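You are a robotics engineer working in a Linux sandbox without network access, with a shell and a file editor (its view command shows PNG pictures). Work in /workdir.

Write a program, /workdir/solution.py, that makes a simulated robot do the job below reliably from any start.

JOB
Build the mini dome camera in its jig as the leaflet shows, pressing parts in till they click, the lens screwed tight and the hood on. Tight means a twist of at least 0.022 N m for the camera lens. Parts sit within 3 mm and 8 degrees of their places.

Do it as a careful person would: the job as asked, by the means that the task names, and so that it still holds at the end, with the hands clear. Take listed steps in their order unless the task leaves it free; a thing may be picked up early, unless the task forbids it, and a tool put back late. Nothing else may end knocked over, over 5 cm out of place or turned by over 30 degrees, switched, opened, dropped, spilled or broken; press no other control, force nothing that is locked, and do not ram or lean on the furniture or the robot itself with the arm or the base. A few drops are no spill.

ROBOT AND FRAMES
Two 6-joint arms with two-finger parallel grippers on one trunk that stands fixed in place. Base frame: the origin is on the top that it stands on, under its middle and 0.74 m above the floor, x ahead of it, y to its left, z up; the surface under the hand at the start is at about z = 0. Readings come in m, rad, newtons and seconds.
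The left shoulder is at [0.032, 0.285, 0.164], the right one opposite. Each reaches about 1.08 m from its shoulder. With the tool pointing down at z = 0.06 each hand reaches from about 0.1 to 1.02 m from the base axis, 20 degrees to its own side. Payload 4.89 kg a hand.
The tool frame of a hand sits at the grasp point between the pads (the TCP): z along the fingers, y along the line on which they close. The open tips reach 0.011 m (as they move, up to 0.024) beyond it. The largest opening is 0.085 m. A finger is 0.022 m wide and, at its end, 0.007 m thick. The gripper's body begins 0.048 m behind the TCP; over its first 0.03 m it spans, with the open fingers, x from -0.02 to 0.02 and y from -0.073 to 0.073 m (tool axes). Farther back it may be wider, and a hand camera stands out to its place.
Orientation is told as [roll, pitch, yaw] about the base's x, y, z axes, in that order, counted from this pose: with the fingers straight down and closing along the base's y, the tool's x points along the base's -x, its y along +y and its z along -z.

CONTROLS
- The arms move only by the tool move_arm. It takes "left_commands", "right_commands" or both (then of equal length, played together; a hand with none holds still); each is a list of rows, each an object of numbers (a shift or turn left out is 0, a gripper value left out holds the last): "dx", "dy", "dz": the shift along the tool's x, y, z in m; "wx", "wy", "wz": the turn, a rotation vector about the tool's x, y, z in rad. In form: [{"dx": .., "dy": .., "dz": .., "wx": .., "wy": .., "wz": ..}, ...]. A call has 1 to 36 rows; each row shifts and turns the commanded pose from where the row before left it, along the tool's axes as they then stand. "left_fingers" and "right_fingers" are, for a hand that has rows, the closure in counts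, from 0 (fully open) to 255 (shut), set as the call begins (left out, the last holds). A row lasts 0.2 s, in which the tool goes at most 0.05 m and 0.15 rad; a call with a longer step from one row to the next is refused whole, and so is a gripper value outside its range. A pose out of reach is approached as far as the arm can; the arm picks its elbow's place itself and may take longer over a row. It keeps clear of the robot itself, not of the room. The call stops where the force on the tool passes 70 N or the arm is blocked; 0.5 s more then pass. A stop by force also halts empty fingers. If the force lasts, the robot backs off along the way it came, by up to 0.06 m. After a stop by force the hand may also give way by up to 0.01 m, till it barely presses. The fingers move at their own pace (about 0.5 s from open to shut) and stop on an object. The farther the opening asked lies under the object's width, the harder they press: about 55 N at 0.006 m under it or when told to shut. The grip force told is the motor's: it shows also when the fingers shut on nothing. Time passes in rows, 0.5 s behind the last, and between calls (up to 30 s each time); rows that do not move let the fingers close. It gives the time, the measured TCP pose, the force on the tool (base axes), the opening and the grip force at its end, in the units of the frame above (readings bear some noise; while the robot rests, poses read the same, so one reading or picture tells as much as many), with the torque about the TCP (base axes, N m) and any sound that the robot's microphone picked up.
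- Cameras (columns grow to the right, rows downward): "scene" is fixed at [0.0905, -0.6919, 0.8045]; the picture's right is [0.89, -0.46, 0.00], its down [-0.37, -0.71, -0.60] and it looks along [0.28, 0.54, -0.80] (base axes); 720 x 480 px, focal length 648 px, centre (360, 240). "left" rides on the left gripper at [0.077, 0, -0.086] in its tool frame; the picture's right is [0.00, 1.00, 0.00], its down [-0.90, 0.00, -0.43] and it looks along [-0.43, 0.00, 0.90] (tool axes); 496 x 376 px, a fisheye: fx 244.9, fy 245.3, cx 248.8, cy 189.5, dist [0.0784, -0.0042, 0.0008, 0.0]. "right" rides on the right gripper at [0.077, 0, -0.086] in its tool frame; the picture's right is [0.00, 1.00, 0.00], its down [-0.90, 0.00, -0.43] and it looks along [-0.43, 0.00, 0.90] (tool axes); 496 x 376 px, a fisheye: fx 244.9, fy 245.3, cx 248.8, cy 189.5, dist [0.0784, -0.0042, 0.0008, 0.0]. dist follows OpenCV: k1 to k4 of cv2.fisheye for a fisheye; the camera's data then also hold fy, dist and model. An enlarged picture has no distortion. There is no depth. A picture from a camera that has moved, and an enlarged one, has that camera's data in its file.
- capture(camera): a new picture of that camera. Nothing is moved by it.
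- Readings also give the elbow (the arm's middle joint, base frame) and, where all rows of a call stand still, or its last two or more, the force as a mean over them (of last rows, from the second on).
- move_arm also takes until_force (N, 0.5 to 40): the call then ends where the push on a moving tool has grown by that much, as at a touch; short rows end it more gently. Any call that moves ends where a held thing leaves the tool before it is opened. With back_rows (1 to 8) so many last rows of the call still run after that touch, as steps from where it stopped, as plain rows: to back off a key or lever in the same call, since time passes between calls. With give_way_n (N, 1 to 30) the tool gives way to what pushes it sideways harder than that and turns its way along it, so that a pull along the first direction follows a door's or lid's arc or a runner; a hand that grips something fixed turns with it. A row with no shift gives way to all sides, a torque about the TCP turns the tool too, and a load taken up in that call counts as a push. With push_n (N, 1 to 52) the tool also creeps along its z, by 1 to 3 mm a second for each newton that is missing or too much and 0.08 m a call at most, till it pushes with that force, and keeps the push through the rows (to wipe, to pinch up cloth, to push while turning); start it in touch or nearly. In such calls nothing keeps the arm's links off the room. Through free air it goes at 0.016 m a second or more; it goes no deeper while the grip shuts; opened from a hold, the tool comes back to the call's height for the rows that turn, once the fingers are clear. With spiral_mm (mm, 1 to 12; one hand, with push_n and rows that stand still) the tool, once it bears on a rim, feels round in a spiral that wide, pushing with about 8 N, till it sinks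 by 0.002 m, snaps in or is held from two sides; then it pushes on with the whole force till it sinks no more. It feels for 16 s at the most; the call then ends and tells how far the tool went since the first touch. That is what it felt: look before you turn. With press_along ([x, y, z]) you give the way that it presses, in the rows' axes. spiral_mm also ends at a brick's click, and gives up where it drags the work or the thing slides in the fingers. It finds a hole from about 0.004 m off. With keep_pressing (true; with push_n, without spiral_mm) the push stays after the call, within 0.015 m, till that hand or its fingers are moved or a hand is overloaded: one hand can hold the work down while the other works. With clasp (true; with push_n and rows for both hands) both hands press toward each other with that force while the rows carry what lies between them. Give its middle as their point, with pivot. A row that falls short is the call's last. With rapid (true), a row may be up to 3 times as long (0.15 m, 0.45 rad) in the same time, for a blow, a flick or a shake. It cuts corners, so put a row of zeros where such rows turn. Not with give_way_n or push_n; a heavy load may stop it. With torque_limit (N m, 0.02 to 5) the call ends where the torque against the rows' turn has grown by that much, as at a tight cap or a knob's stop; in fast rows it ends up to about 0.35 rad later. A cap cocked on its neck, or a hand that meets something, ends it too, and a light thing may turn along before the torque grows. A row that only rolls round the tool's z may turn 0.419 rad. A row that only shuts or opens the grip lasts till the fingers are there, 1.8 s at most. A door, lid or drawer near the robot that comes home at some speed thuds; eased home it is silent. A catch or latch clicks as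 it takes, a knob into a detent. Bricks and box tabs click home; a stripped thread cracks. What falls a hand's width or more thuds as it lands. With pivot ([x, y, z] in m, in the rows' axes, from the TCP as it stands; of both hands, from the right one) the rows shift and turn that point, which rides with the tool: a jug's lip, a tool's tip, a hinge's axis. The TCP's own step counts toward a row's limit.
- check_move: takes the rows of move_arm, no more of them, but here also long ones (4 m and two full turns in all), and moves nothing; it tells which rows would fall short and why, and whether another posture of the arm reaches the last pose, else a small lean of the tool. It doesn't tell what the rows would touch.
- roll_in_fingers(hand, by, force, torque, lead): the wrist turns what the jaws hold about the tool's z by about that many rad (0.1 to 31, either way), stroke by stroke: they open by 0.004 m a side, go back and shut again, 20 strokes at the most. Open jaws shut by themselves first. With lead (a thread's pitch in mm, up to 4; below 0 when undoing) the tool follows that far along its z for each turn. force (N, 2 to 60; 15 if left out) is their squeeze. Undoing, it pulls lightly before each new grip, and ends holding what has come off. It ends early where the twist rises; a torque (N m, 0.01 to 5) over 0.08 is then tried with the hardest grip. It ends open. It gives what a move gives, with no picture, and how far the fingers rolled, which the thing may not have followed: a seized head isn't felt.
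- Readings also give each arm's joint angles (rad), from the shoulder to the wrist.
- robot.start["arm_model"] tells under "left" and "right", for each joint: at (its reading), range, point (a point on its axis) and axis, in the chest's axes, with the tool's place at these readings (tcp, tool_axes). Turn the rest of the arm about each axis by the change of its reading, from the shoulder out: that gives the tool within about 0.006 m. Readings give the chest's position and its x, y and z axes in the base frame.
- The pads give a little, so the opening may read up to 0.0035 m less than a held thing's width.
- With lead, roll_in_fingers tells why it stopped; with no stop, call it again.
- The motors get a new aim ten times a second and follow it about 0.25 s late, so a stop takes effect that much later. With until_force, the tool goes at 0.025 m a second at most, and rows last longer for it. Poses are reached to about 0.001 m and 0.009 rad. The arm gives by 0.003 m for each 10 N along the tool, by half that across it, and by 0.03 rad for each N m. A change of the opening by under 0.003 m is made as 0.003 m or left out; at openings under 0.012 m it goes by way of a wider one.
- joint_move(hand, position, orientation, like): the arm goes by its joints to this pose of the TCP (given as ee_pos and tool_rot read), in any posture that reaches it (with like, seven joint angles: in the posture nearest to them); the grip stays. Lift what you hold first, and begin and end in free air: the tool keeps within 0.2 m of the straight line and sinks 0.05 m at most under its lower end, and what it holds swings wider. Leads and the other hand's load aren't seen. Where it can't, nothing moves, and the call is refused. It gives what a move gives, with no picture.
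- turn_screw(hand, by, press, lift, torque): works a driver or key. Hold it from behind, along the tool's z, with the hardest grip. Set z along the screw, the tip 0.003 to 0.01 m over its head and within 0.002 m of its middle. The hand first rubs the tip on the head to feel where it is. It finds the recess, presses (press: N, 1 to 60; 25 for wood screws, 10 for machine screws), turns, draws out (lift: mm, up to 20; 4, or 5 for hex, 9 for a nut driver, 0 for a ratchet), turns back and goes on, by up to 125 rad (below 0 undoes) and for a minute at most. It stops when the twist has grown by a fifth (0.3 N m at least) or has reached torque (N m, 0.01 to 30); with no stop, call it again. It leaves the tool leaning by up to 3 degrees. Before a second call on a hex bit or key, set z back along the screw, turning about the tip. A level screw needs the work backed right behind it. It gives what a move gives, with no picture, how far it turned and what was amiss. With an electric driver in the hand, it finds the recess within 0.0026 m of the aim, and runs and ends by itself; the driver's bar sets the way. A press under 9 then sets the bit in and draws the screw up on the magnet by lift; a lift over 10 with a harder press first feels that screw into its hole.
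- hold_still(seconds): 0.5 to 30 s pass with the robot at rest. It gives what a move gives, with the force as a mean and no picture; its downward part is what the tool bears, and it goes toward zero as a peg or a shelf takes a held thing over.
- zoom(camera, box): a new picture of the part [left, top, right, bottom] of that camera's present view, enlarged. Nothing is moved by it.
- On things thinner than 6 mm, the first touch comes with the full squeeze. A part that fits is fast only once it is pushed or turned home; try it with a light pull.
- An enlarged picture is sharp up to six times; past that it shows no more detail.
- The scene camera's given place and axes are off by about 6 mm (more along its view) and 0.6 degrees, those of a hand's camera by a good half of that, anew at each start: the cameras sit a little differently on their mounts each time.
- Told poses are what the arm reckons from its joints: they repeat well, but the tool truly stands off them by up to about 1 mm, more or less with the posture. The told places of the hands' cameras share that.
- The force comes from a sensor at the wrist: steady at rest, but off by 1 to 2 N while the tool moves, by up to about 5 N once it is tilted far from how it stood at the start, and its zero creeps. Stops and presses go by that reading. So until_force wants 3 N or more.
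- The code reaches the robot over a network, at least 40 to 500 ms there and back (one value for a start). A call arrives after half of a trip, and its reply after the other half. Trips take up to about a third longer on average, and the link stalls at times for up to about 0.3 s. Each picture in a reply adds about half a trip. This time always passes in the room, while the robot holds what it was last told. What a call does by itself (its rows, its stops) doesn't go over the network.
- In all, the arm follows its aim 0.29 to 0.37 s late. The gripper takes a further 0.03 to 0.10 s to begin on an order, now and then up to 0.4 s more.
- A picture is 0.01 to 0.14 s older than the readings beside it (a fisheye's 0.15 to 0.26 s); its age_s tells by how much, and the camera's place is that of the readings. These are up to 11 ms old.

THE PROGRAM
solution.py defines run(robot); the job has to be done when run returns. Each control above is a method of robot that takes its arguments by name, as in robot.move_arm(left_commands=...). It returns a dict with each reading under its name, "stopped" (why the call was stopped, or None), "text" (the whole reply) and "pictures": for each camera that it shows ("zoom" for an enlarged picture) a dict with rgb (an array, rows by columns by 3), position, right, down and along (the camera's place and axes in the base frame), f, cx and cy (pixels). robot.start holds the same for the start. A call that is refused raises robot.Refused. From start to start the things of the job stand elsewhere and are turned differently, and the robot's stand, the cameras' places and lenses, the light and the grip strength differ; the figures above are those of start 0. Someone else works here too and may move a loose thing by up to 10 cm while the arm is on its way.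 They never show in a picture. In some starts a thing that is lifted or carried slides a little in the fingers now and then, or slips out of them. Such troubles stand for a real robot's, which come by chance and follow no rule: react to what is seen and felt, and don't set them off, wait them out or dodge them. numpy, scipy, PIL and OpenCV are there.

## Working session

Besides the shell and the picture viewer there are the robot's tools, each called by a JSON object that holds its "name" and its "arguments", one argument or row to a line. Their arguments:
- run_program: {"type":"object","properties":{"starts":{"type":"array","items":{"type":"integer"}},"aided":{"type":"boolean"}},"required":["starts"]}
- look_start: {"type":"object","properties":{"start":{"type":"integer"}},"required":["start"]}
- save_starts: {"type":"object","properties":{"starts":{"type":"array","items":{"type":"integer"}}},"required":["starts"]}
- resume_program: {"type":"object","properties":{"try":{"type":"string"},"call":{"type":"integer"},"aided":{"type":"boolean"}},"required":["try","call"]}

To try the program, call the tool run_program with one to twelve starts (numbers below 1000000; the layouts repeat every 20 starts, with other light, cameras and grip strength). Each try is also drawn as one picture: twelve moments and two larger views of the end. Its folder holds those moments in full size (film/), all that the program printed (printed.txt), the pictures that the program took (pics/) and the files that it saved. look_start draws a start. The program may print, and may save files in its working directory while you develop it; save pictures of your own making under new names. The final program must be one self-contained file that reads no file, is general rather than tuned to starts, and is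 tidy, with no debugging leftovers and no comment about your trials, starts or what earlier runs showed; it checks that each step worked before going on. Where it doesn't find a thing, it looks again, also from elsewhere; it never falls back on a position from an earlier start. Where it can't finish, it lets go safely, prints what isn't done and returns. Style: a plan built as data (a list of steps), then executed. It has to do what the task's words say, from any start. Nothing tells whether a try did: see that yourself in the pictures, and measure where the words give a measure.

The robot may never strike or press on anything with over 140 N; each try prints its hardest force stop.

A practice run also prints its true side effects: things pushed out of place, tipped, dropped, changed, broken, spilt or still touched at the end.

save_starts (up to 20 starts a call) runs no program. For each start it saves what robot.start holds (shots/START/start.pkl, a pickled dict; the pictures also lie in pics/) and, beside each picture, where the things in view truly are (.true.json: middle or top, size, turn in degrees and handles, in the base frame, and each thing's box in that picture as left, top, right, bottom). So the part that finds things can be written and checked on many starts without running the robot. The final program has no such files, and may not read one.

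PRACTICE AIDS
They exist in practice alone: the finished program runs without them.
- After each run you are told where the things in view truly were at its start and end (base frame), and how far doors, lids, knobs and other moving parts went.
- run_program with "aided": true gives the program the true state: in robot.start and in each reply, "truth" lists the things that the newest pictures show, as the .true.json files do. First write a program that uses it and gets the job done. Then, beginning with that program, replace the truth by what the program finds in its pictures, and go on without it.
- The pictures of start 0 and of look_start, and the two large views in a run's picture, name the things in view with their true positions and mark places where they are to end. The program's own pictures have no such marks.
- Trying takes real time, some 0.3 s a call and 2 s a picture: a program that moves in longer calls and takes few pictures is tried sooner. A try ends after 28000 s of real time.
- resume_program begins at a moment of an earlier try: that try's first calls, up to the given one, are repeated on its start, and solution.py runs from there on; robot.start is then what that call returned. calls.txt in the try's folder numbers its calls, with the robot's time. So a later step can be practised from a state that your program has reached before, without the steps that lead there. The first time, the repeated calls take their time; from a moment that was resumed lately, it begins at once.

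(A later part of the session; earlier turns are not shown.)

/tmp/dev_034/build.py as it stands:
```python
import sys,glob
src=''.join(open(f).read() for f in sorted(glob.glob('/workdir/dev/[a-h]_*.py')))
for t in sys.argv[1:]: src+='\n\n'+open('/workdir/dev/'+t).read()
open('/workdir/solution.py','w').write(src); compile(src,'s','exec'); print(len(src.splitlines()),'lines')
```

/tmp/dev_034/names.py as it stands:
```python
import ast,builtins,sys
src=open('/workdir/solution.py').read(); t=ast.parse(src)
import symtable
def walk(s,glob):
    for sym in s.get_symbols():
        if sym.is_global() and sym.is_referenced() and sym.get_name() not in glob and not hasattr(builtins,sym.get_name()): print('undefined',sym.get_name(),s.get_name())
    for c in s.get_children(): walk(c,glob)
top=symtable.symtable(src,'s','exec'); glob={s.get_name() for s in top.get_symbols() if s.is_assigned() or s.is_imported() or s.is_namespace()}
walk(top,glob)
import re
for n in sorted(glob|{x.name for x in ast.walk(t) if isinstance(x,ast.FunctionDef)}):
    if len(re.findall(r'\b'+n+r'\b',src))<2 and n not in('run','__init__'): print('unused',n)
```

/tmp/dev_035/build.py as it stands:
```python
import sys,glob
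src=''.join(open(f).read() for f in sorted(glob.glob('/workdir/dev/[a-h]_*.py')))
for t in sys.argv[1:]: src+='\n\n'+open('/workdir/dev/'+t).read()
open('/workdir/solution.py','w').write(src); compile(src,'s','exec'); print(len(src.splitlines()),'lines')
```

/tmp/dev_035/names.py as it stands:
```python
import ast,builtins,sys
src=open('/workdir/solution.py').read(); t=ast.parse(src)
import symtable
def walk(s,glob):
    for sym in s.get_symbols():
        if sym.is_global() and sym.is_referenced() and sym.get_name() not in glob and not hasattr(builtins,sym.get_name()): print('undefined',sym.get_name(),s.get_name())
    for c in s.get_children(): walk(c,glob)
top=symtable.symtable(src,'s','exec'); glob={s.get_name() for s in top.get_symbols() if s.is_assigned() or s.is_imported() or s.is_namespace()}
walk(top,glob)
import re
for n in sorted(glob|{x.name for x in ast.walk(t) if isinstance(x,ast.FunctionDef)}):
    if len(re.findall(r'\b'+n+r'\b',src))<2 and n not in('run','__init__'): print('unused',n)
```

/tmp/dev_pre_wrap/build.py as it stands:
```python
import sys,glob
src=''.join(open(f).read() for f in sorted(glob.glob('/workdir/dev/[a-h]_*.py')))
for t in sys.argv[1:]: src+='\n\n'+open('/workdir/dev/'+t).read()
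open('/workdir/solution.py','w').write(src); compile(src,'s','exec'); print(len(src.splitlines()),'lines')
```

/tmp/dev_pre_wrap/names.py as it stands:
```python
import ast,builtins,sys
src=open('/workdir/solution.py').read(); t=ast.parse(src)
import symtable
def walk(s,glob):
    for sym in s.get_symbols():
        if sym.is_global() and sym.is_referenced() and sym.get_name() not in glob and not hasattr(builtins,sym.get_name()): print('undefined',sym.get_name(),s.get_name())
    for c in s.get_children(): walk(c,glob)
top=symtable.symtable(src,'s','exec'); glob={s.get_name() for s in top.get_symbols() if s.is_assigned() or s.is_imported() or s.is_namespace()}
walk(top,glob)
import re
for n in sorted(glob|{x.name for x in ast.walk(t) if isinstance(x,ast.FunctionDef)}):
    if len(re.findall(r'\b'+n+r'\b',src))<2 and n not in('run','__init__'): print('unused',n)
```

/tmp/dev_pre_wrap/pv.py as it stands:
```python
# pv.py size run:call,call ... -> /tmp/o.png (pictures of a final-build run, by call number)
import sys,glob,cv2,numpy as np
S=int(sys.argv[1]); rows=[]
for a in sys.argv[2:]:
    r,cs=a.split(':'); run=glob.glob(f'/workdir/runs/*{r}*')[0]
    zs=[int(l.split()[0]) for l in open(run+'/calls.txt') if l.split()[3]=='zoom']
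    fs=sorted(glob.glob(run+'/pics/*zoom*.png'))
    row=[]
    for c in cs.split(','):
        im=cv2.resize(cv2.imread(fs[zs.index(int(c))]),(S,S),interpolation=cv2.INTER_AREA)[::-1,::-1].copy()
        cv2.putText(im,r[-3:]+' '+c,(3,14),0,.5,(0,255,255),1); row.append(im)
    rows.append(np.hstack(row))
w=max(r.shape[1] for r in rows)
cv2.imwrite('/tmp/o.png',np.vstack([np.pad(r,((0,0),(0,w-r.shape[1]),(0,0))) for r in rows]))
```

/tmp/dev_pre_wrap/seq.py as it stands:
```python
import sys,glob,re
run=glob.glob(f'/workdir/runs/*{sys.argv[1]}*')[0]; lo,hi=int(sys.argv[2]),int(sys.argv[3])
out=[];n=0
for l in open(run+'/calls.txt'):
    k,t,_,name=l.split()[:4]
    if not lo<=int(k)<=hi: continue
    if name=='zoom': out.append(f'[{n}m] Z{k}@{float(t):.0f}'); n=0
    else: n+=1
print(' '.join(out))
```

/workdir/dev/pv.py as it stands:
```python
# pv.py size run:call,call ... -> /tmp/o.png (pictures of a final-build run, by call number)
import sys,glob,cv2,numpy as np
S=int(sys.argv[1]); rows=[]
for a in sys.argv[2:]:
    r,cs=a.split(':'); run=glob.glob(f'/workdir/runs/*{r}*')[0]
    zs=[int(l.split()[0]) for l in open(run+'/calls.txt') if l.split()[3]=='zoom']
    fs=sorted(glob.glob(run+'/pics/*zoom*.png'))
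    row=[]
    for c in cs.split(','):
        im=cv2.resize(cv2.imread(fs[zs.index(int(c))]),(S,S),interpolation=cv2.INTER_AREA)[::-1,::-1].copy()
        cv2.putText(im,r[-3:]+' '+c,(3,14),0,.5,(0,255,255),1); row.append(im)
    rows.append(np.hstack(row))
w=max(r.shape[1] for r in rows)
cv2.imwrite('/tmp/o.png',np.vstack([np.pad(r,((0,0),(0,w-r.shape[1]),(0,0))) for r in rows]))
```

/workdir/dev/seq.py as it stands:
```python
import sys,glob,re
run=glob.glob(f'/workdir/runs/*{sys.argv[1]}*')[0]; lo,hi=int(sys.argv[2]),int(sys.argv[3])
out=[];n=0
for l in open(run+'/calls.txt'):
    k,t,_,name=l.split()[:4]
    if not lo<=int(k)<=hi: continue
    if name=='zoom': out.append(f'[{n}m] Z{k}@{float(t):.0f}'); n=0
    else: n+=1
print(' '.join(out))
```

```bash
cd /workdir; awk '/The image sensor is in/{f=1} /DROP lamp/{f=0} f' runs/043_start600/log.txt | grep -v "look\|CHECKP" | cut -c1-150 | grep -v "^  #.* move . [0-9][0-9] " | head -70; echo ==== 605; awk '/The pan ring is in/{f=1} /The eyeball is in/{f=0} f' runs/043_start605/log.txt | grep -v "look\|CHECKP" | cut -c1-200 | tail -32
```

```text
>> The image sensor is in.
INSERT lamp ring
IDENTIFY lamp ring
   fit lamp ring ([349.9, -300.1, 21.7], [0.0, -0.0, 1.0]) 0.82 truth ([350.0, -300.0, 21.0], -90.0, 0)
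TAKE lamp ring right w32 c0.6 tilt0
   take match lamp ring [-0.2, 0.3, -0.0] [-0.0, 0.0, -0.0] 0.84
  #401 930s move r 9 until_force=8 p[348.7, -299.8, 54.1] F[-0.2, 0.6, 0.8] Tz-0.01 w39.9 g0 
  #402 932s move r 9 until_force=8 p[350.0, -299.9, 54.3] F[-0.3, 0.6, 0.4] Tz-0.01 w39.9 g0 
  #403 934s move r 6 until_force=6 p[349.7, -299.5, 42.1] F[-0.7, 1.7, 1.4] Tz0.01 w39.9 g0 
  #404 936s move r 3 fingers=169 p[349.7, -299.5, 42.2] F[-0.6, 1.3, 1.4] Tz0.01 w30.8 g17 
  #405 938s move r 7  p[349.3, -299.7, 81.8] F[-0.3, 0.9, -0.1] Tz-0.01 w30.8 g16 
>> Setback: the lamp ring slipped out of the fingers.
INSERT lamp ring
SEARCH lamp ring
  #407 943s move r 9 fingers=0 p[176.8, -121.1, 270.9] F[-0.7, 1.4, 0.7] Tz-0.07 w85.1 g0 
IDENTIFY lamp ring
   fit lamp ring ([274.9, -166.0, 19.7], [0.26, -0.48, 0.84]) 0.55 truth ([275.0, -166.0, 21.0], -71.0, 42)
IDENTIFY hood
   fit hood ([389.8, -120.3, 46.9], [-0.0, -0.0, 1.0]) 0.79 truth ([390.0, -120.0, 47.0], -90.0, 0)
TAKE hood right w59 c0.1 tilt0
   take match hood [0.1, 0.3, 0.0] [0.0, -0.0, 0.0] 0.82
  #422 979s move r 9 until_force=8 p[389.6, -120.1, 79.7] F[-0.5, 1.1, 0.7] Tz-0.01 w67.2 g0 
  #423 982s move r 9 until_force=8 p[390.3, -119.9, 79.9] F[0.3, 0.8, 0.7] Tz-0.01 w67.2 g0 
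  #424 984s move r 9 until_force=8 p[389.5, -120.1, 79.9] F[0.4, 1.5, 0.7] Tz-0.01 w67.2 g0 
  #425 986s move r 5 until_force=6 p[390.4, -120.2, 68.5] F[0.5, 0.8, 1.3] Tz0.0 w67.2 g0 
  #426 988s move r 3 fingers=88 p[390.4, -120.2, 68.5] F[0.2, 0.8, 1.4] Tz0.01 w59.2 g17 
  #427 990s move r 8  p[390.1, -120.0, 108.2] F[-0.3, 1.3, -0.2] Tz-0.01 w59.2 g16 
SET_DOWN
  #429 996s move r 7 until_force=4 p[374.7, -400.0, 68.2] F[0.4, 1.5, 1.5] Tz0.02 w59.2 g16 || stopped in row 7 (right hand): touch
  #430 998s move r 3 fingers=54 p[374.7, -400.0, 68.1] F[0.4, 1.4, 1.7] Tz0.02 w67.5 g0 
  #431 999s move r 4  p[374.7, -400.0, 132.2] F[-0.1, 2.0, 0.8] Tz-0.01 w67.5 g0 
>> Setback: no grip on the lamp ring is free.
INSERT lamp ring
IDENTIFY lamp ring
   fit lamp ring ([275.0, -167.0, 21.2], [0.36, -0.56, 0.74]) 0.79 truth ([275.0, -166.0, 21.0], -71.0, 42)
TAKE lamp ring right w32 c0.6 tilt35
   take match lamp ring [0.1, 0.1, -0.0] [-0.0, -0.0, -0.0] 0.8
  #439 1021s move r 9 until_force=8 p[285.9, -182.2, 47.5] F[-0.8, 2.0, -0.3] Tz0.04 w40.3 g0 
  #440 1023s move r 6 until_force=6 p[282.3, -176.1, 37.8] F[-0.5, 1.9, 0.6] Tz0.07 w40.3 g0 
  #441 1024s move r 3 fingers=169 p[282.4, -176.2, 37.8] F[-0.2, 1.7, 0.4] Tz0.08 w30.8 g17 
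  #442 1026s move r 8  p[282.2, -176.2, 77.6] F[-0.7, 1.6, -0.4] Tz0.02 w30.8 g17 
==== 605
  #281 626s move r 3  p[294.8, -70.4, 106.1] F[0.3, -0.4, -0.2] Tz0.02 w37.5 g40 
  #282 628s move r 8 until_force=4 p[294.6, -71.5, 85.6] F[0.5, -0.5, -0.4] Tz0.02 w37.5 g40 
  #283 631s move r 9 until_force=8 p[294.9, -71.3, 85.6] F[0.2, -0.6, -0.3] Tz0.01 w37.5 g39 
  #284 632s move r 5 until_force=4 p[295.3, -70.9, 83.3] F[0.3, -0.4, 1.6] Tz0.02 w37.5 g40 || stopped in row 3 (right hand): touch
  #285 638s move r 5 push_n=10 spiral_mm=3 p[294.9, -71.1, 77.1] F[0.0, -0.1, 1.4] Tz0.03 w37.5 g39 || the right tool went since the first touch: [-0.0005, 0.0001, -0.0063] | stopped in row 5 (right h
  #286 639s move r 3  p[295.0, -71.0, 76.9] F[-0.5, -0.7, 5.3] Tz0.01 w37.5 g40 
  #287 641s move r 3  p[295.1, -70.9, 76.9] F[-1.5, -1.1, 8.5] Tz-0.02 w37.5 g40 
  #288 642s move r 3  p[295.3, -70.6, 76.8] F[-2.5, -2.0, 13.9] Tz-0.05 w37.5 g40 
  #289 643s move r 3  p[295.1, -70.6, 76.8] F[0.0, -0.8, 15.6] Tz0.02 w37.5 g40 
  #290 645s move r 3  p[295.2, -70.6, 76.8] F[0.2, -0.7, 15.8] Tz0.01 w37.5 g40 
  #291 646s move r 3  p[295.1, -70.4, 76.6] F[0.1, -0.7, 18.4] Tz0.01 w37.5 g40 
  #292 647s move r 3  p[294.6, -70.7, 76.8] F[0.5, -0.3, 5.8] Tz0.03 w37.5 g40 
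  #293 648s move r 3  p[294.7, -71.1, 76.9] F[0.5, 1.4, 2.9] Tz0.02 w37.5 g40 
  #294 650s move r 3 fingers=118 p[294.7, -71.3, 76.0] F[0.0, -0.4, 0.2] Tz0.02 w45.9 g0 
  #295 651s move r 4  p[293.6, -70.0, 140.1] F[-0.3, -0.4, 0.2] Tz0.0 w45.9 g0 
CLICK eyeball
  #296 655s move r 11 fingers=255 p[295.9, -70.3, 138.3] F[0.4, -0.5, 0.1] Tz0.01 w0.0 g31 
  #297 658s move r 13 until_force=6 p[294.6, -70.5, 97.2] F[0.2, -0.6, 0.0] Tz0.03 w0.0 g31 
  #298 660s move r 9 until_force=8 p[294.5, -70.6, 97.1] F[0.0, -0.1, 0.1] Tz0.03 w0.0 g30 
  #299 663s move r 9 until_force=8 p[295.4, -70.1, 97.9] F[0.1, -0.3, 0.2] Tz0.0 w0.0 g31 
  #300 666s move r 9 until_force=8 p[294.3, -70.9, 97.5] F[0.2, -0.8, 0.0] Tz0.01 w0.0 g30 
  #301 667s move r 4 until_force=4 p[294.8, -70.4, 94.3] F[0.2, -0.4, 1.4] Tz0.03 w0.0 g33 || stopped in row 3 (right hand): touch
  #302 668s move r 3  p[294.8, -70.3, 94.2] F[-0.5, -0.5, 5.6] Tz0.02 w0.0 g33 
  #303 669s move r 3  p[295.0, -70.1, 94.2] F[-1.2, -1.4, 8.5] Tz0.02 w0.0 g33 
  #304 670s move r 3  p[294.7, -70.1, 94.1] F[0.1, -0.6, 13.2] Tz0.03 w0.0 g33 
  #305 672s move r 3  p[295.1, -70.0, 93.9] F[-2.6, -2.5, 19.4] Tz0.03 w0.0 g33 
  #306 673s move r 3  p[295.0, -70.0, 93.8] F[-1.0, -1.7, 21.7] Tz0.02 w0.0 g33 
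  #307 674s move r 3  p[294.7, -70.2, 92.7] F[-2.3, -3.2, 24.7] Tz0.02 w0.0 g32 || heard: snap
  #308 676s move r 3  p[294.6, -70.3, 92.9] F[1.9, 0.5, 8.3] Tz0.04 w0.0 g33 
  #309 677s move r 3  p[293.8, -70.6, 93.0] F[0.8, 0.2, 3.6] Tz0.03 w0.0 g33 
  #310 678s move r 3  p[293.5, -71.1, 146.1] F[0.1, -0.3, 0.1] Tz-0.01 w0.0 g31 
   TRUE eyeball ([295.0, -71.0, 55.0], 85.0, 0) base ([302.0, -71.0, 24.0], -92.0, 0)
```

```bash
cd /workdir/dev; python3 build.py; python3 names.py; awk 'length>120' ../solution.py | wc -l; grep -n -i "truth\|pickle\|open(\|start [0-9]\|run 0\|debug" ../solution.py | head; cp ../solution.py solution_044.txt; diff solution_042.txt solution_044.txt | grep '^>' | cut -c1-130
```

```text
1921 lines
0
>     def sits_in(self, seat, place):
>         """Whether the part, at a place, is in a seat, or is about to click into it."""
>         lean = angle_between(place[:3, 2], Z)
>         rise = (place - seat)[2, 3] + lean * self.shape.radius
>         return distance(place, seat) < 2.5 * MM and lean < 0.06 and rise < 2.9 * MM
> 
> BASE_YAWS = np.arange(-0.6, 0.61, 0.075)              # how far the base may be turned from a guess
>     def seat(self, part):
>         return self.places[BASE] @ part.seat
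> 
>         if part in self.lifted and np.linalg.norm((self.seat(part)[:3, 3] - point)[:2]) < 4 * MM:
>             level = self.seat(part)[2, 3]
>         """The base's place, not yet its turn, and the fit's merit."""
>         return best(match(BASE.shape, [self.resting(BASE, np.eye(3), point)], lattice(40 * MM, 2 * MM), views, LEVEL)
>                     for point in self.clues_to(BASE, views))
>     """From a camera's pictures of the base: how it sits on its hand, the base's pose, and whether both are sure."""
>     yaw, marked = best(adjust(BASE_MARKS, views, lambda yaw: (base @ spin(yaw[0]), cameras), [1.0], (14, 9, 5, 3, 2),
>                               [(BASE.shape, base @ spin(start))], np.array([start]), 400) for start in BASE_YAWS)
>     return nudged(np.eye(4), values[6:]), base @ spin(yaw[0]), support > 0.62 and marked > FOUND
>         mount, base, sure = fit_mount(views, base)
>         if not sure:
>             points.append(apply(bench.seat(part), part.shape.middle))
>         """Gets a located part into the hand that can set it at the end; gives the stance in which to do so."""
>     play: float = 0.1     # how far it may be turned in its seat, in rad
>         """Finds the part and sets it into its seat, unless it has slipped squarely into it."""
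>         part, bench = step.part, self.bench
>         slipped = part in bench.lifted and part not in bench.places
>         self.locate(part)
>         place = bench.places[part]
>         seats = [seat for seat in bench.seat(part) @ np.array(part.spins(36))
>                  if slipped and part.sits_in(seat, place) and abs(turn_between(seat, place)[2]) < step.play]
>         bench.places[part] = seats[0] if seats else self.set_in(step)
>         bench.fitted.append(part)
>         for arm in self.arms:
>             arm.blocked.clear()
> 
>     def set_in(self, step):
>         """Fetches the part, lowers it into its seat and lets go; gives its pose there."""
>         stance = self.fetch(part, bench.seat(part) @ lift)
>         self.fitter, self.clicks_due = arm, self.readings["clicks"] + step.clicks
>         return bench.places[BASE] @ seat
>         if merit < GLIMPSED or not part.sits_in(seat, place):
>     Step(LAMP, ("inspect", "click"), clear=11, mouth=11, inside=9, drop=1.8, push=4, play=0.27, clicks=False,
>          thumb=(10.9, 0)),
```

{"name": "run_program", "arguments": {
  "starts": [705,708,710,711,713,714,715,717]
}}

```text
start 705: the program ran to its end; ended at 1649 s after 743 calls; force stops 0; side effects: none; picture: runs/044_start705/film.png
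truly, at the start (base frame, m): sealing ring middle [0.42, 0.215, 0.018], turned -90.0 degrees; infrared lamp ring middle [0.4, -0.25, 0.021], turned -90.0 degrees; dome liner middle [0.326, -0.35, 0.022], turned -78.0 degrees; round circuit board middle [0.42, 0.08, 0.025], turned -70.0 degrees; power module middle [0.52, 0.259, 0.003], turned -166.0 degrees; speaker middle [0.291, 0.076, 0.015], turned 6.0 degrees; microphone middle [0.313, 0.243, 0.012], turned -172.0 degrees; pan ring middle [0.305, -0.195, 0.024], turned -75.0 degrees; camera eyeball middle [0.484, -0.314, 0.022], turned 70.0 degrees; image sensor middle [0.49, -0.258, 0.017], turned -53.0 degrees; camera lens middle [0.493, 0.003, 0.016], turned 93.0 degrees; mini dome hood middle [0.446, -0.091, 0.047], turned 66.0 degrees; dome leaflet middle [0.629, -0.04, 0.133], turned -91.0 degrees; dome kit board middle [0.355, -0.07, 0.011], turned -90.0 degrees; mini dome base middle [0.302, -0.07, 0.024], turned -90.0 degrees; teal t-shirt middle [0.371, 0.614, 0.046], its own corners (two of the hem, then the upper outer ends) [[0.414, 0.712, 0.002], [0.395, 0.68, 0.001], [0.331, 0.71, 0.031], [0.346, 0.71, 0.004]], the middle of its top edge [0.35, 0.555, 0.079], 12% lying open
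truly, at the end (base frame, m): sealing ring middle [0.296, -0.069, 0.02], turned -99.0 degrees; infrared lamp ring middle [0.295, -0.069, 0.072], turned -33.0 degrees; dome liner middle [0.295, -0.069, 0.054], turned -38.0 degrees; round circuit board middle [0.295, -0.069, 0.029], turned -93.0 degrees; power module middle [0.294, -0.103, 0.032], turned 87.0 degrees; speaker middle [0.297, -0.036, 0.03], turned -3.0 degrees; microphone middle [0.32, -0.047, 0.031], turned -167.0 degrees; pan ring middle [0.295, -0.069, 0.05], turned -93.0 degrees; camera eyeball middle [0.295, -0.069, 0.055], turned 87.0 degrees; camera lens middle [0.295, -0.069, 0.082], turned 81.0 degrees; mini dome hood middle [0.295, -0.069, 0.061], turned 54.0 degrees
The sealing ring is in.
The circuit board is in.
The microphone is in.
The speaker is in.
The power module is in.
The pan ring is in.
The eyeball is in.
The image sensor is in.
The lamp ring is in.
The lens is tight, at a twist of 0.047 N m.
The lens is in.
The liner is in.
The hood is in.

start 708: the program ran to its end; ended at 1597 s after 812 calls; force stops 0; side effects: none; picture: runs/044_start708/film.png
truly, at the start (base frame, m): sealing ring middle [0.42, 0.262, 0.028], turned -90.0 degrees; infrared lamp ring middle [0.4, -0.2, 0.021], turned -90.0 degrees; dome liner middle [0.416, -0.343, 0.022], turned 88.0 degrees; round circuit board middle [0.415, 0.19, 0.023], turned 111.0 degrees; power module middle [0.284, 0.125, 0.011], turned 39.0 degrees; speaker middle [0.331, 0.057, 0.015], turned 9.0 degrees; microphone middle [0.272, 0.31, 0.012], turned 122.0 degrees; pan ring middle [0.502, -0.321, 0.024], turned 135.0 degrees; camera eyeball middle [0.26, -0.29, 0.022], turned 33.0 degrees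; image sensor middle [0.451, -0.199, 0.017], turned -72.0 degrees; camera lens middle [0.386, -0.107, 0.016], turned 63.0 degrees; mini dome hood middle [0.423, 0.033, 0.047], turned 3.0 degrees; dome leaflet middle [0.628, -0.016, 0.133], turned -91.0 degrees; dome kit board middle [0.355, -0.02, 0.011], turned -90.0 degrees; mini dome base middle [0.302, -0.02, 0.024], turned -90.0 degrees; teal t-shirt middle [0.371, 0.664, 0.046], its own corners (two of the hem, then the upper outer ends) [[0.414, 0.762, 0.002], [0.395, 0.73, 0.001], [0.331, 0.76, 0.031], [0.346, 0.76, 0.004]], the middle of its top edge [0.35, 0.605, 0.079], 12% lying open
truly, at the end (base frame, m): sealing ring middle [0.295, -0.02, 0.02], turned -97.0 degrees; infrared lamp ring middle [0.295, -0.02, 0.072], turned -31.0 degrees; dome liner middle [0.295, -0.02, 0.054], turned 131.0 degrees; round circuit board middle [0.295, -0.02, 0.029], turned -90.0 degrees; power module middle [0.295, -0.054, 0.032], turned 90.0 degrees; speaker middle [0.295, 0.013, 0.03], turned -3.0 degrees; microphone middle [0.319, 0.003, 0.031], turned 74.0 degrees; pan ring middle [0.295, -0.02, 0.05], turned 90.0 degrees; camera eyeball middle [0.295, -0.02, 0.055], turned 90.0 degrees; image sensor middle [0.295, -0.02, 0.072], turned -90.0 degrees; camera lens middle [0.295, -0.02, 0.082], turned 58.0 degrees; mini dome hood middle [0.295, -0.02, 0.06], turned -2.0 degrees
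Setback: the circuit board slipped out of the fingers.
The sealing ring is in.
The circuit board is in.
Setback: the fingers didn't get round the microphone.
The microphone is in.
The speaker is in.
The power module is in.
The pan ring is in.
The eyeball is in.
The image sensor is in.
Setback: the lamp ring slipped out of the fingers.
The lamp ring is in.
The lens is tight, at a twist of 0.040 N m.
The lens is in.
The liner is in.
The hood is in.

start 710: the program ran to its end; ended at 1918 s after 808 calls; force stops 0; side effects: none; picture: runs/044_start710/film.png
truly, at the start (base frame, m): sealing ring middle [0.37, 0.165, 0.018], turned -90.0 degrees; infrared lamp ring middle [0.35, -0.3, 0.021], turned -90.0 degrees; dome liner middle [0.217, -0.36, 0.022], turned 164.0 degrees; round circuit board middle [0.37, 0.03, 0.025], turned -70.0 degrees; power module middle [0.3, 0.147, 0.011], turned -128.0 degrees; speaker middle [0.235, 0.087, 0.015], turned -15.0 degrees; microphone middle [0.389, 0.247, 0.004], turned 86.0 degrees; pan ring middle [0.213, -0.012, 0.024], turned 57.0 degrees; camera eyeball middle [0.303, -0.464, 0.022], turned -162.0 degrees; image sensor middle [0.446, -0.273, 0.017], turned -82.0 degrees; camera lens middle [0.395, -0.228, 0.016], turned -166.0 degrees; mini dome hood middle [0.39, -0.12, 0.047], turned -90.0 degrees; dome leaflet middle [0.574, -0.073, 0.133], turned -90.0 degrees; dome kit board middle [0.305, -0.12, 0.011], turned -90.0 degrees; mini dome base middle [0.252, -0.12, 0.024], turned -90.0 degrees; teal t-shirt middle [0.321, 0.564, 0.046], its own corners (two of the hem, then the upper outer ends) [[0.364, 0.662, 0.002], [0.345, 0.63, 0.001], [0.281, 0.66, 0.031], [0.296, 0.66, 0.004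]], the middle of its top edge [0.3, 0.505, 0.079], 12% lying open
truly, at the end (base frame, m): sealing ring middle [0.245, -0.121, 0.02], turned -98.0 degrees; infrared lamp ring middle [0.245, -0.12, 0.072], turned -1.0 degrees; dome liner middle [0.245, -0.12, 0.054], turned -158.0 degrees; round circuit board middle [0.245, -0.12, 0.029], turned -90.0 degrees; power module middle [0.245, -0.154, 0.032], turned -91.0 degrees; speaker middle [0.245, -0.087, 0.03], turned -44.0 degrees; microphone middle [0.269, -0.097, 0.031], turned -45.0 degrees; pan ring middle [0.245, -0.12, 0.05], turned 90.0 degrees; camera eyeball middle [0.245, -0.12, 0.055], turned -90.0 degrees; image sensor middle [0.245, -0.12, 0.072], turned -90.0 degrees; camera lens middle [0.245, -0.12, 0.082], turned -166.0 degrees; mini dome hood middle [0.245, -0.12, 0.06], turned -94.0 degrees
Setback: the fingers didn't get round the sealing ring.
The sealing ring is in.
The circuit board is in.
The microphone is in.
The speaker is in.
The power module is in.
The pan ring is in.
The eyeball is in.
The image sensor is in.
Setback: the lamp ring slipped out of the fingers.
The lamp ring is in.
The lens is tight, at a twist of 0.036 N m.
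The lens is in.
The liner is in.
The hood is in.

start 711: the program ran to its end; ended at 1780 s after 849 calls; force stops 0; side effects: none; picture: runs/044_start711/film.png
truly, at the start (base frame, m): sealing ring middle [0.37, 0.165, 0.018], turned -90.0 degrees; infrared lamp ring middle [0.35, -0.3, 0.021], turned -90.0 degrees; dome liner middle [0.267, -0.242, 0.022], turned -7.0 degrees; round circuit board middle [0.418, -0.012, 0.015], turned 90.0 degrees; power module middle [0.446, 0.13, 0.011], turned -139.0 degrees; speaker middle [0.306, -0.021, 0.015], turned -117.0 degrees; microphone middle [0.453, 0.183, 0.012], turned 103.0 degrees; pan ring middle [0.343, -0.49, 0.022], turned 174.0 degrees; camera eyeball middle [0.223, -0.325, 0.022], turned 139.0 degrees; image sensor middle [0.365, -0.232, 0.017], turned -78.0 degrees; camera lens middle [0.447, -0.22, 0.016], turned 49.0 degrees; mini dome hood middle [0.39, -0.12, 0.047], turned -90.0 degrees; dome leaflet middle [0.575, -0.131, 0.133], turned -91.0 degrees; dome kit board middle [0.305, -0.12, 0.011], turned -90.0 degrees; mini dome base middle [0.252, -0.12, 0.024], turned -90.0 degrees
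truly, at the end (base frame, m): sealing ring middle [0.246, -0.121, 0.02], turned -118.0 degrees; infrared lamp ring middle [0.246, -0.121, 0.072], turned -61.0 degrees; dome liner middle [0.245, -0.12, 0.054], turned 35.0 degrees; round circuit board middle [0.245, -0.12, 0.029], turned -89.0 degrees; power module middle [0.246, -0.154, 0.032], turned 91.0 degrees; speaker middle [0.245, -0.087, 0.03], turned -120.0 degrees; microphone middle [0.268, -0.096, 0.031], turned -164.0 degrees; pan ring middle [0.245, -0.12, 0.05], turned -90.0 degrees; camera eyeball middle [0.245, -0.12, 0.055], turned -90.0 degrees; image sensor middle [0.245, -0.12, 0.072], turned -90.0 degrees; camera lens middle [0.245, -0.12, 0.082], turned 41.0 degrees; mini dome hood middle [0.245, -0.12, 0.06], turned -92.0 degrees
The sealing ring is in.
The circuit board is in.
The microphone is in.
The speaker is in.
The power module is in.
The pan ring is in.
Setback: the fingers didn't get round the eyeball.
Setback: the fingers didn't get round the eyeball.
The eyeball is in.
The image sensor is in.
The lamp ring is in.
The lens is tight, at a twist of 0.037 N m.
The lens is in.
The liner is in.
The hood is in.

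start 713: the program ran to its end; ended at 1642 s after 754 calls; force stops 0; side effects: none; picture: runs/044_start713/film.png
truly, at the start (base frame, m): sealing ring middle [0.37, 0.265, 0.018], turned -90.0 degrees; infrared lamp ring middle [0.35, -0.2, 0.021], turned -90.0 degrees; dome liner middle [0.404, -0.361, 0.022], turned -20.0 degrees; round circuit board middle [0.37, 0.13, 0.025], turned -70.0 degrees; power module middle [0.274, 0.141, 0.011], turned -129.0 degrees; speaker middle [0.213, 0.066, 0.015], turned 9.0 degrees; microphone middle [0.277, -0.107, 0.012], turned 151.0 degrees; pan ring middle [0.224, -0.201, 0.024], turned -177.0 degrees; camera eyeball middle [0.283, -0.326, 0.022], turned 128.0 degrees; image sensor middle [0.346, -0.163, 0.017], turned 87.0 degrees; camera lens middle [0.444, -0.17, 0.016], turned 12.0 degrees; mini dome hood middle [0.38, -0.049, 0.047], turned 89.0 degrees; dome leaflet middle [0.572, -0.046, 0.133], turned -91.0 degrees; dome kit board middle [0.305, -0.02, 0.011], turned -90.0 degrees; mini dome base middle [0.252, -0.02, 0.024], turned -90.0 degrees
truly, at the end (base frame, m): sealing ring middle [0.246, -0.019, 0.02], turned -96.0 degrees; infrared lamp ring middle [0.246, -0.019, 0.072], turned -30.0 degrees; dome liner middle [0.246, -0.02, 0.054], turned 18.0 degrees; round circuit board middle [0.246, -0.02, 0.029], turned -90.0 degrees; power module middle [0.246, -0.054, 0.032], turned -90.0 degrees; speaker middle [0.246, 0.013, 0.03], turned 2.0 degrees; microphone middle [0.269, 0.004, 0.031], turned -165.0 degrees; pan ring middle [0.246, -0.02, 0.05], turned 90.0 degrees; camera eyeball middle [0.246, -0.02, 0.055], turned -90.0 degrees; image sensor middle [0.246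, -0.02, 0.072], turned 0.0 degrees; camera lens middle [0.246, -0.02, 0.082], turned 15.0 degrees; mini dome hood middle [0.246, -0.02, 0.06], turned 84.0 degrees
The sealing ring is in.
The circuit board is in.
The microphone is in.
The speaker is in.
The power module is in.
The pan ring is in.
The eyeball is in.
The image sensor is in.
The lamp ring is in.
The lens is tight, at a twist of 0.030 N m.
The lens is in.
The liner is in.
The hood is in.

start 714: the program ran to its end; ended at 1445 s after 746 calls; force stops 0; side effects: none; picture: runs/044_start714/film.png
truly, at the start (base frame, m): sealing ring middle [0.37, 0.264, 0.024], turned -90.0 degrees; infrared lamp ring middle [0.35, -0.2, 0.021], turned -90.0 degrees; dome liner middle [0.32, -0.327, 0.022], turned 15.0 degrees; round circuit board middle [0.353, 0.197, 0.02], turned -105.0 degrees; power module middle [0.281, 0.23, 0.011], turned -164.0 degrees; speaker middle [0.442, 0.297, 0.015], turned -10.0 degrees; microphone middle [0.261, 0.129, 0.012], turned -103.0 degrees; pan ring middle [0.444, -0.291, 0.024], turned -28.0 degrees; camera eyeball middle [0.275, -0.189, 0.022], turned -33.0 degrees; image sensor middle [0.433, -0.099, 0.017], turned 15.0 degrees; camera lens middle [0.449, -0.212, 0.016], turned 26.0 degrees; mini dome hood middle [0.39, -0.02, 0.047], turned -90.0 degrees; dome leaflet middle [0.574, -0.016, 0.133], turned -91.0 degrees; dome kit board middle [0.305, -0.02, 0.011], turned -90.0 degrees; mini dome base middle [0.252, -0.02, 0.024], turned -90.0 degrees; teal t-shirt middle [0.321, 0.664, 0.046], its own corners (two of the hem, then the upper outer ends) [[0.364, 0.762, 0.002], [0.345, 0.73, 0.001], [0.281, 0.76, 0.031], [0.296, 0.76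, 0.004]], the middle of its top edge [0.3, 0.605, 0.079], 12% lying open
truly, at the end (base frame, m): sealing ring middle [0.245, -0.019, 0.02], turned -96.0 degrees; infrared lamp ring middle [0.245, -0.019, 0.072], turned -124.0 degrees; dome liner middle [0.245, -0.02, 0.054], turned 53.0 degrees; round circuit board middle [0.245, -0.019, 0.029], turned -93.0 degrees; power module middle [0.244, -0.053, 0.032], turned 88.0 degrees; speaker middle [0.247, 0.014, 0.03], turned -20.0 degrees; microphone middle [0.27, 0.003, 0.031], turned 161.0 degrees; pan ring middle [0.245, -0.019, 0.05], turned -95.0 degrees; camera eyeball middle [0.245, -0.019, 0.055], turned 85.0 degrees; image sensor middle [0.245, -0.019, 0.072], turned -4.0 degrees; camera lens middle [0.245, -0.019, 0.082], turned 15.0 degrees; mini dome hood middle [0.245, -0.019, 0.06], turned -99.0 degrees
The sealing ring is in.
The circuit board is in.
The microphone is in.
The speaker is in.
The power module is in.
The pan ring is in.
The eyeball is in.
The image sensor is in.
The lamp ring is in.
The lens is tight, at a twist of 0.046 N m.
The lens is in.
The liner is in.
The hood is in.

start 715: the program ran to its end; ended at 1362 s after 738 calls; force stops 0; side effects: none; picture: runs/044_start715/film.png
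truly, at the start (base frame, m): sealing ring middle [0.37, 0.265, 0.018], turned -90.0 degrees; infrared lamp ring middle [0.35, -0.2, 0.021], turned -90.0 degrees; dome liner middle [0.397, -0.299, 0.022], turned 44.0 degrees; round circuit board middle [0.406, 0.182, 0.02], turned 0.0 degrees; power module middle [0.245, 0.192, 0.011], turned 116.0 degrees; speaker middle [0.211, 0.288, 0.015], turned 156.0 degrees; microphone middle [0.448, 0.284, 0.012], turned 134.0 degrees; pan ring middle [0.297, -0.131, 0.024], turned 45.0 degrees; camera eyeball middle [0.286, -0.29, 0.022], turned -156.0 degrees; image sensor middle [0.439, -0.195, 0.017], turned -5.0 degrees; camera lens middle [0.387, -0.117, 0.016], turned -159.0 degrees; mini dome hood middle [0.39, -0.02, 0.047], turned -90.0 degrees; dome leaflet middle [0.57, -0.02, 0.133], turned -90.0 degrees; teal t-shirt middle [0.321, 0.664, 0.046], its own corners (two of the hem, then the upper outer ends) [[0.364, 0.762, 0.002], [0.345, 0.73, 0.001], [0.281, 0.76, 0.031], [0.296, 0.76, 0.004]], the middle of its top edge [0.3, 0.605, 0.079], 12% lying open; dome kit board middle [0.305, -0.02, 0.011], turned -90.0 degrees; mini dome base middle [0.252, -0.02, 0.024], turned -90.0 degrees
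truly, at the end (base frame, m): sealing ring middle [0.245, -0.02, 0.02], turned -7.0 degrees; infrared lamp ring middle [0.245, -0.02, 0.072], turned 177.0 degrees; dome liner middle [0.245, -0.02, 0.054], turned 85.0 degrees; round circuit board middle [0.245, -0.02, 0.029], turned -90.0 degrees; power module middle [0.245, -0.054, 0.032], turned 90.0 degrees; speaker middle [0.245, 0.013, 0.03], turned -141.0 degrees; microphone middle [0.268, 0.003, 0.031], turned -167.0 degrees; pan ring middle [0.245, -0.02, 0.05], turned 87.0 degrees; camera eyeball middle [0.245, -0.02, 0.055], turned -93.0 degrees; image sensor middle [0.245, -0.02, 0.072], turned -3.0 degrees; camera lens middle [0.245, -0.02, 0.082], turned -170.0 degrees; mini dome hood middle [0.245, -0.02, 0.06], turned -96.0 degrees
The sealing ring is in.
Setback: the fingers didn't get round the circuit board.
The circuit board is in.
The microphone is in.
The speaker is in.
The power module is in.
The pan ring is in.
The eyeball is in.
The image sensor is in.
The lamp ring is in.
The lens is tight, at a twist of 0.048 N m.
The lens is in.
The liner is in.
The hood is in.

start 717: the program ran to its end; ended at 1452 s after 745 calls; force stops 0; side effects: none; picture: runs/044_start717/film.png
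truly, at the start (base frame, m): sealing ring middle [0.42, 0.215, 0.018], turned -90.0 degrees; infrared lamp ring middle [0.4, -0.25, 0.021], turned -90.0 degrees; dome liner middle [0.401, -0.423, 0.022], turned 125.0 degrees; round circuit board middle [0.42, 0.08, 0.025], turned -70.0 degrees; power module middle [0.323, -0.241, 0.011], turned 9.0 degrees; speaker middle [0.327, 0.017, 0.015], turned -170.0 degrees; microphone middle [0.325, 0.221, 0.012], turned 12.0 degrees; pan ring middle [0.229, -0.337, 0.024], turned 119.0 degrees; camera eyeball middle [0.351, -0.324, 0.022], turned 54.0 degrees; image sensor middle [0.456, -0.193, 0.017], turned 165.0 degrees; camera lens middle [0.491, -0.261, 0.016], turned 2.0 degrees; mini dome hood middle [0.44, -0.07, 0.047], turned -90.0 degrees; dome leaflet middle [0.62, -0.07, 0.133], turned -90.0 degrees; dome kit board middle [0.355, -0.07, 0.011], turned -90.0 degrees; mini dome base middle [0.302, -0.07, 0.024], turned -90.0 degrees
truly, at the end (base frame, m): sealing ring middle [0.295, -0.069, 0.02], turned -98.0 degrees; infrared lamp ring middle [0.296, -0.069, 0.072], turned -94.0 degrees; dome liner middle [0.295, -0.069, 0.054], turned 164.0 degrees; round circuit board middle [0.295, -0.069, 0.029], turned -92.0 degrees; power module middle [0.294, -0.103, 0.032], turned -92.0 degrees; speaker middle [0.297, -0.036, 0.03], turned -176.0 degrees; microphone middle [0.32, -0.047, 0.031], turned -163.0 degrees; pan ring middle [0.295, -0.069, 0.05], turned 87.0 degrees; camera eyeball middle [0.295, -0.069, 0.055], turned 87.0 degrees; image sensor middle [0.296, -0.07, 0.072], turned 177.0 degrees; camera lens middle [0.296, -0.07, 0.082], turned -3.0 degrees; mini dome hood middle [0.295, -0.069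, 0.06], turned -98.0 degrees
The sealing ring is in.
The circuit board is in.
The microphone is in.
The speaker is in.
The power module is in.
The pan ring is in.
The eyeball is in.
The image sensor is in.
The lamp ring is in.
The lens is tight, at a twist of 0.045 N m.
The lens is in.
The liner is in.
The hood is in.
```

```bash
cd /workdir; python3 dev/seq.py 044_start705 300 743; python3 dev/seq.py 044_start711 270 420; ls runs/044_start705/film
```

```text
[4m] Z304@746 [1m] Z306@750 [1m] Z308@756 [9m] Z318@782 [0m] Z319@783 [8m] Z328@801 [1m] Z330@805 [1m] Z332@813 [6m] Z339@832 [0m] Z340@833 [11m] Z352@857 [1m] Z354@861 [2m] Z357@873 [1m] Z359@879 [2m] Z362@891 [8m] Z371@916 [0m] Z372@917 [7m] Z380@933 [1m] Z382@937 [1m] Z384@941 [288m] Z673@1490 [1m] Z675@1495 [1m] Z677@1500 [7m] Z685@1521 [0m] Z686@1521 [13m] Z700@1552 [1m] Z702@1556 [1m] Z704@1560 [1m] Z706@1564 [1m] Z708@1570 [7m] Z716@1591 [0m] Z717@1592
[20m] Z290@658 [1m] Z292@664 [1m] Z294@676 [4m] Z299@686 [1m] Z301@692 [1m] Z303@701 [10m] Z314@728 [1m] Z316@731 [2m] Z319@748 [10m] Z330@777 [1m] Z332@781 [1m] Z334@791 [1m] Z336@795 [1m] Z338@828 [1m] Z340@832 [1m] Z342@840 [8m] Z351@865 [0m] Z352@865 [28m] Z381@918 [1m] Z383@922 [1m] Z385@927 [7m] Z393@946 [0m] Z394@946 [15m] Z410@979 [1m] Z412@984 [1m] Z414@990
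00_0s.png
01_50s.png
02_104s.png
03_176s.png
04_248s.png
05_394s.png
06_543s.png
07_796s.png
08_932s.png
09_1149s.png
10_1345s.png
11_1649s.png
```

View /workdir/runs/044_start705/film.png

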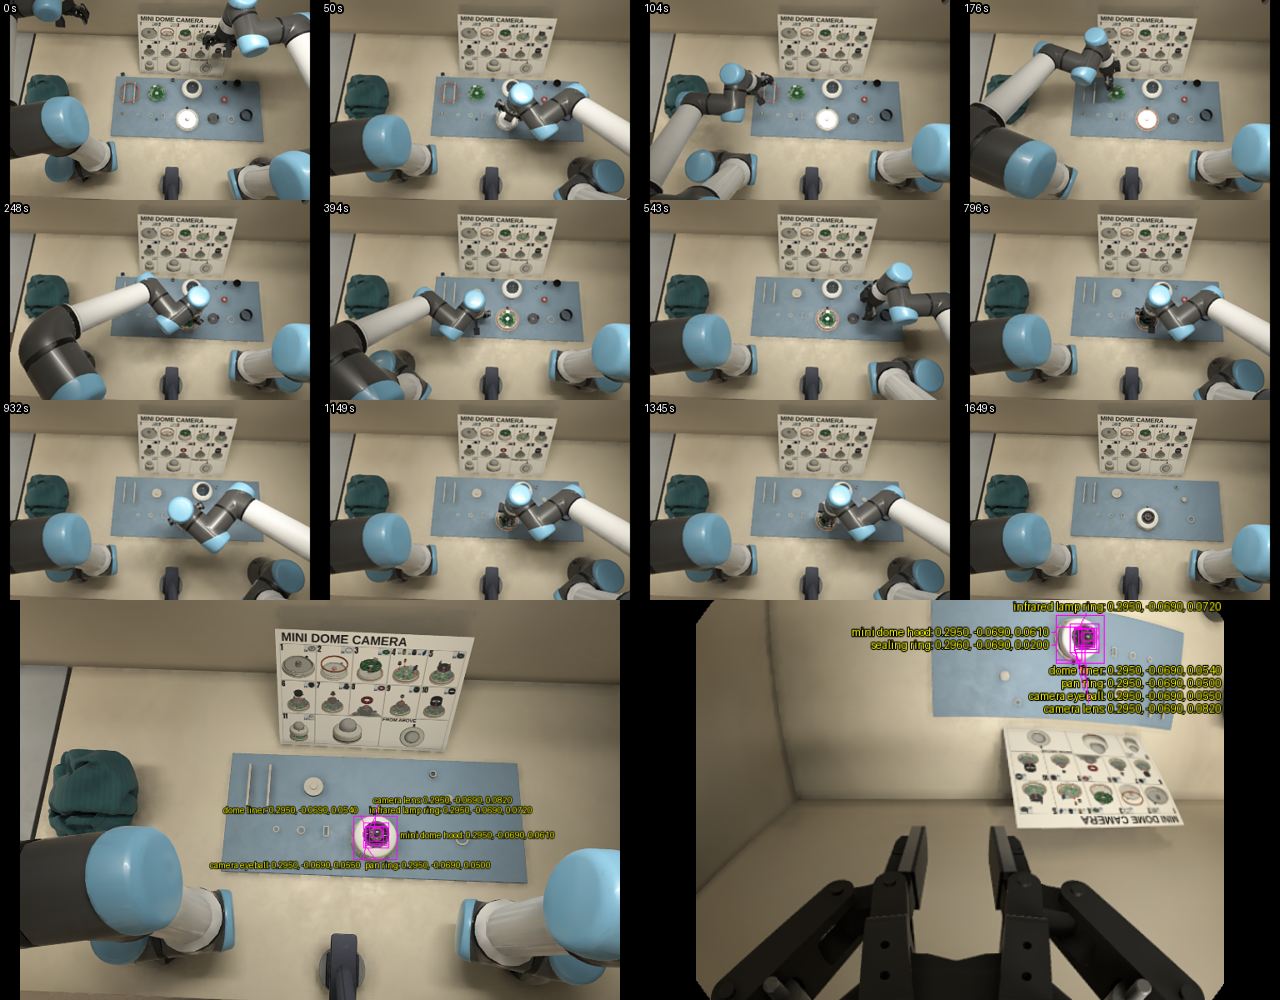

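```bash
cd /workdir; python3 dev/pv.py 330 044_start705:352,380,700,717 044_start711:292,294,303,319 044_start711:330,334,338,342; grep -h "TRUE hood" runs/0*/log.txt | sed 's/.*hood (\[[^,]*, [^,]*, \([0-9.]*\)\].*/\1/' | sort | uniq -c
```

```text
     36 60.0
```

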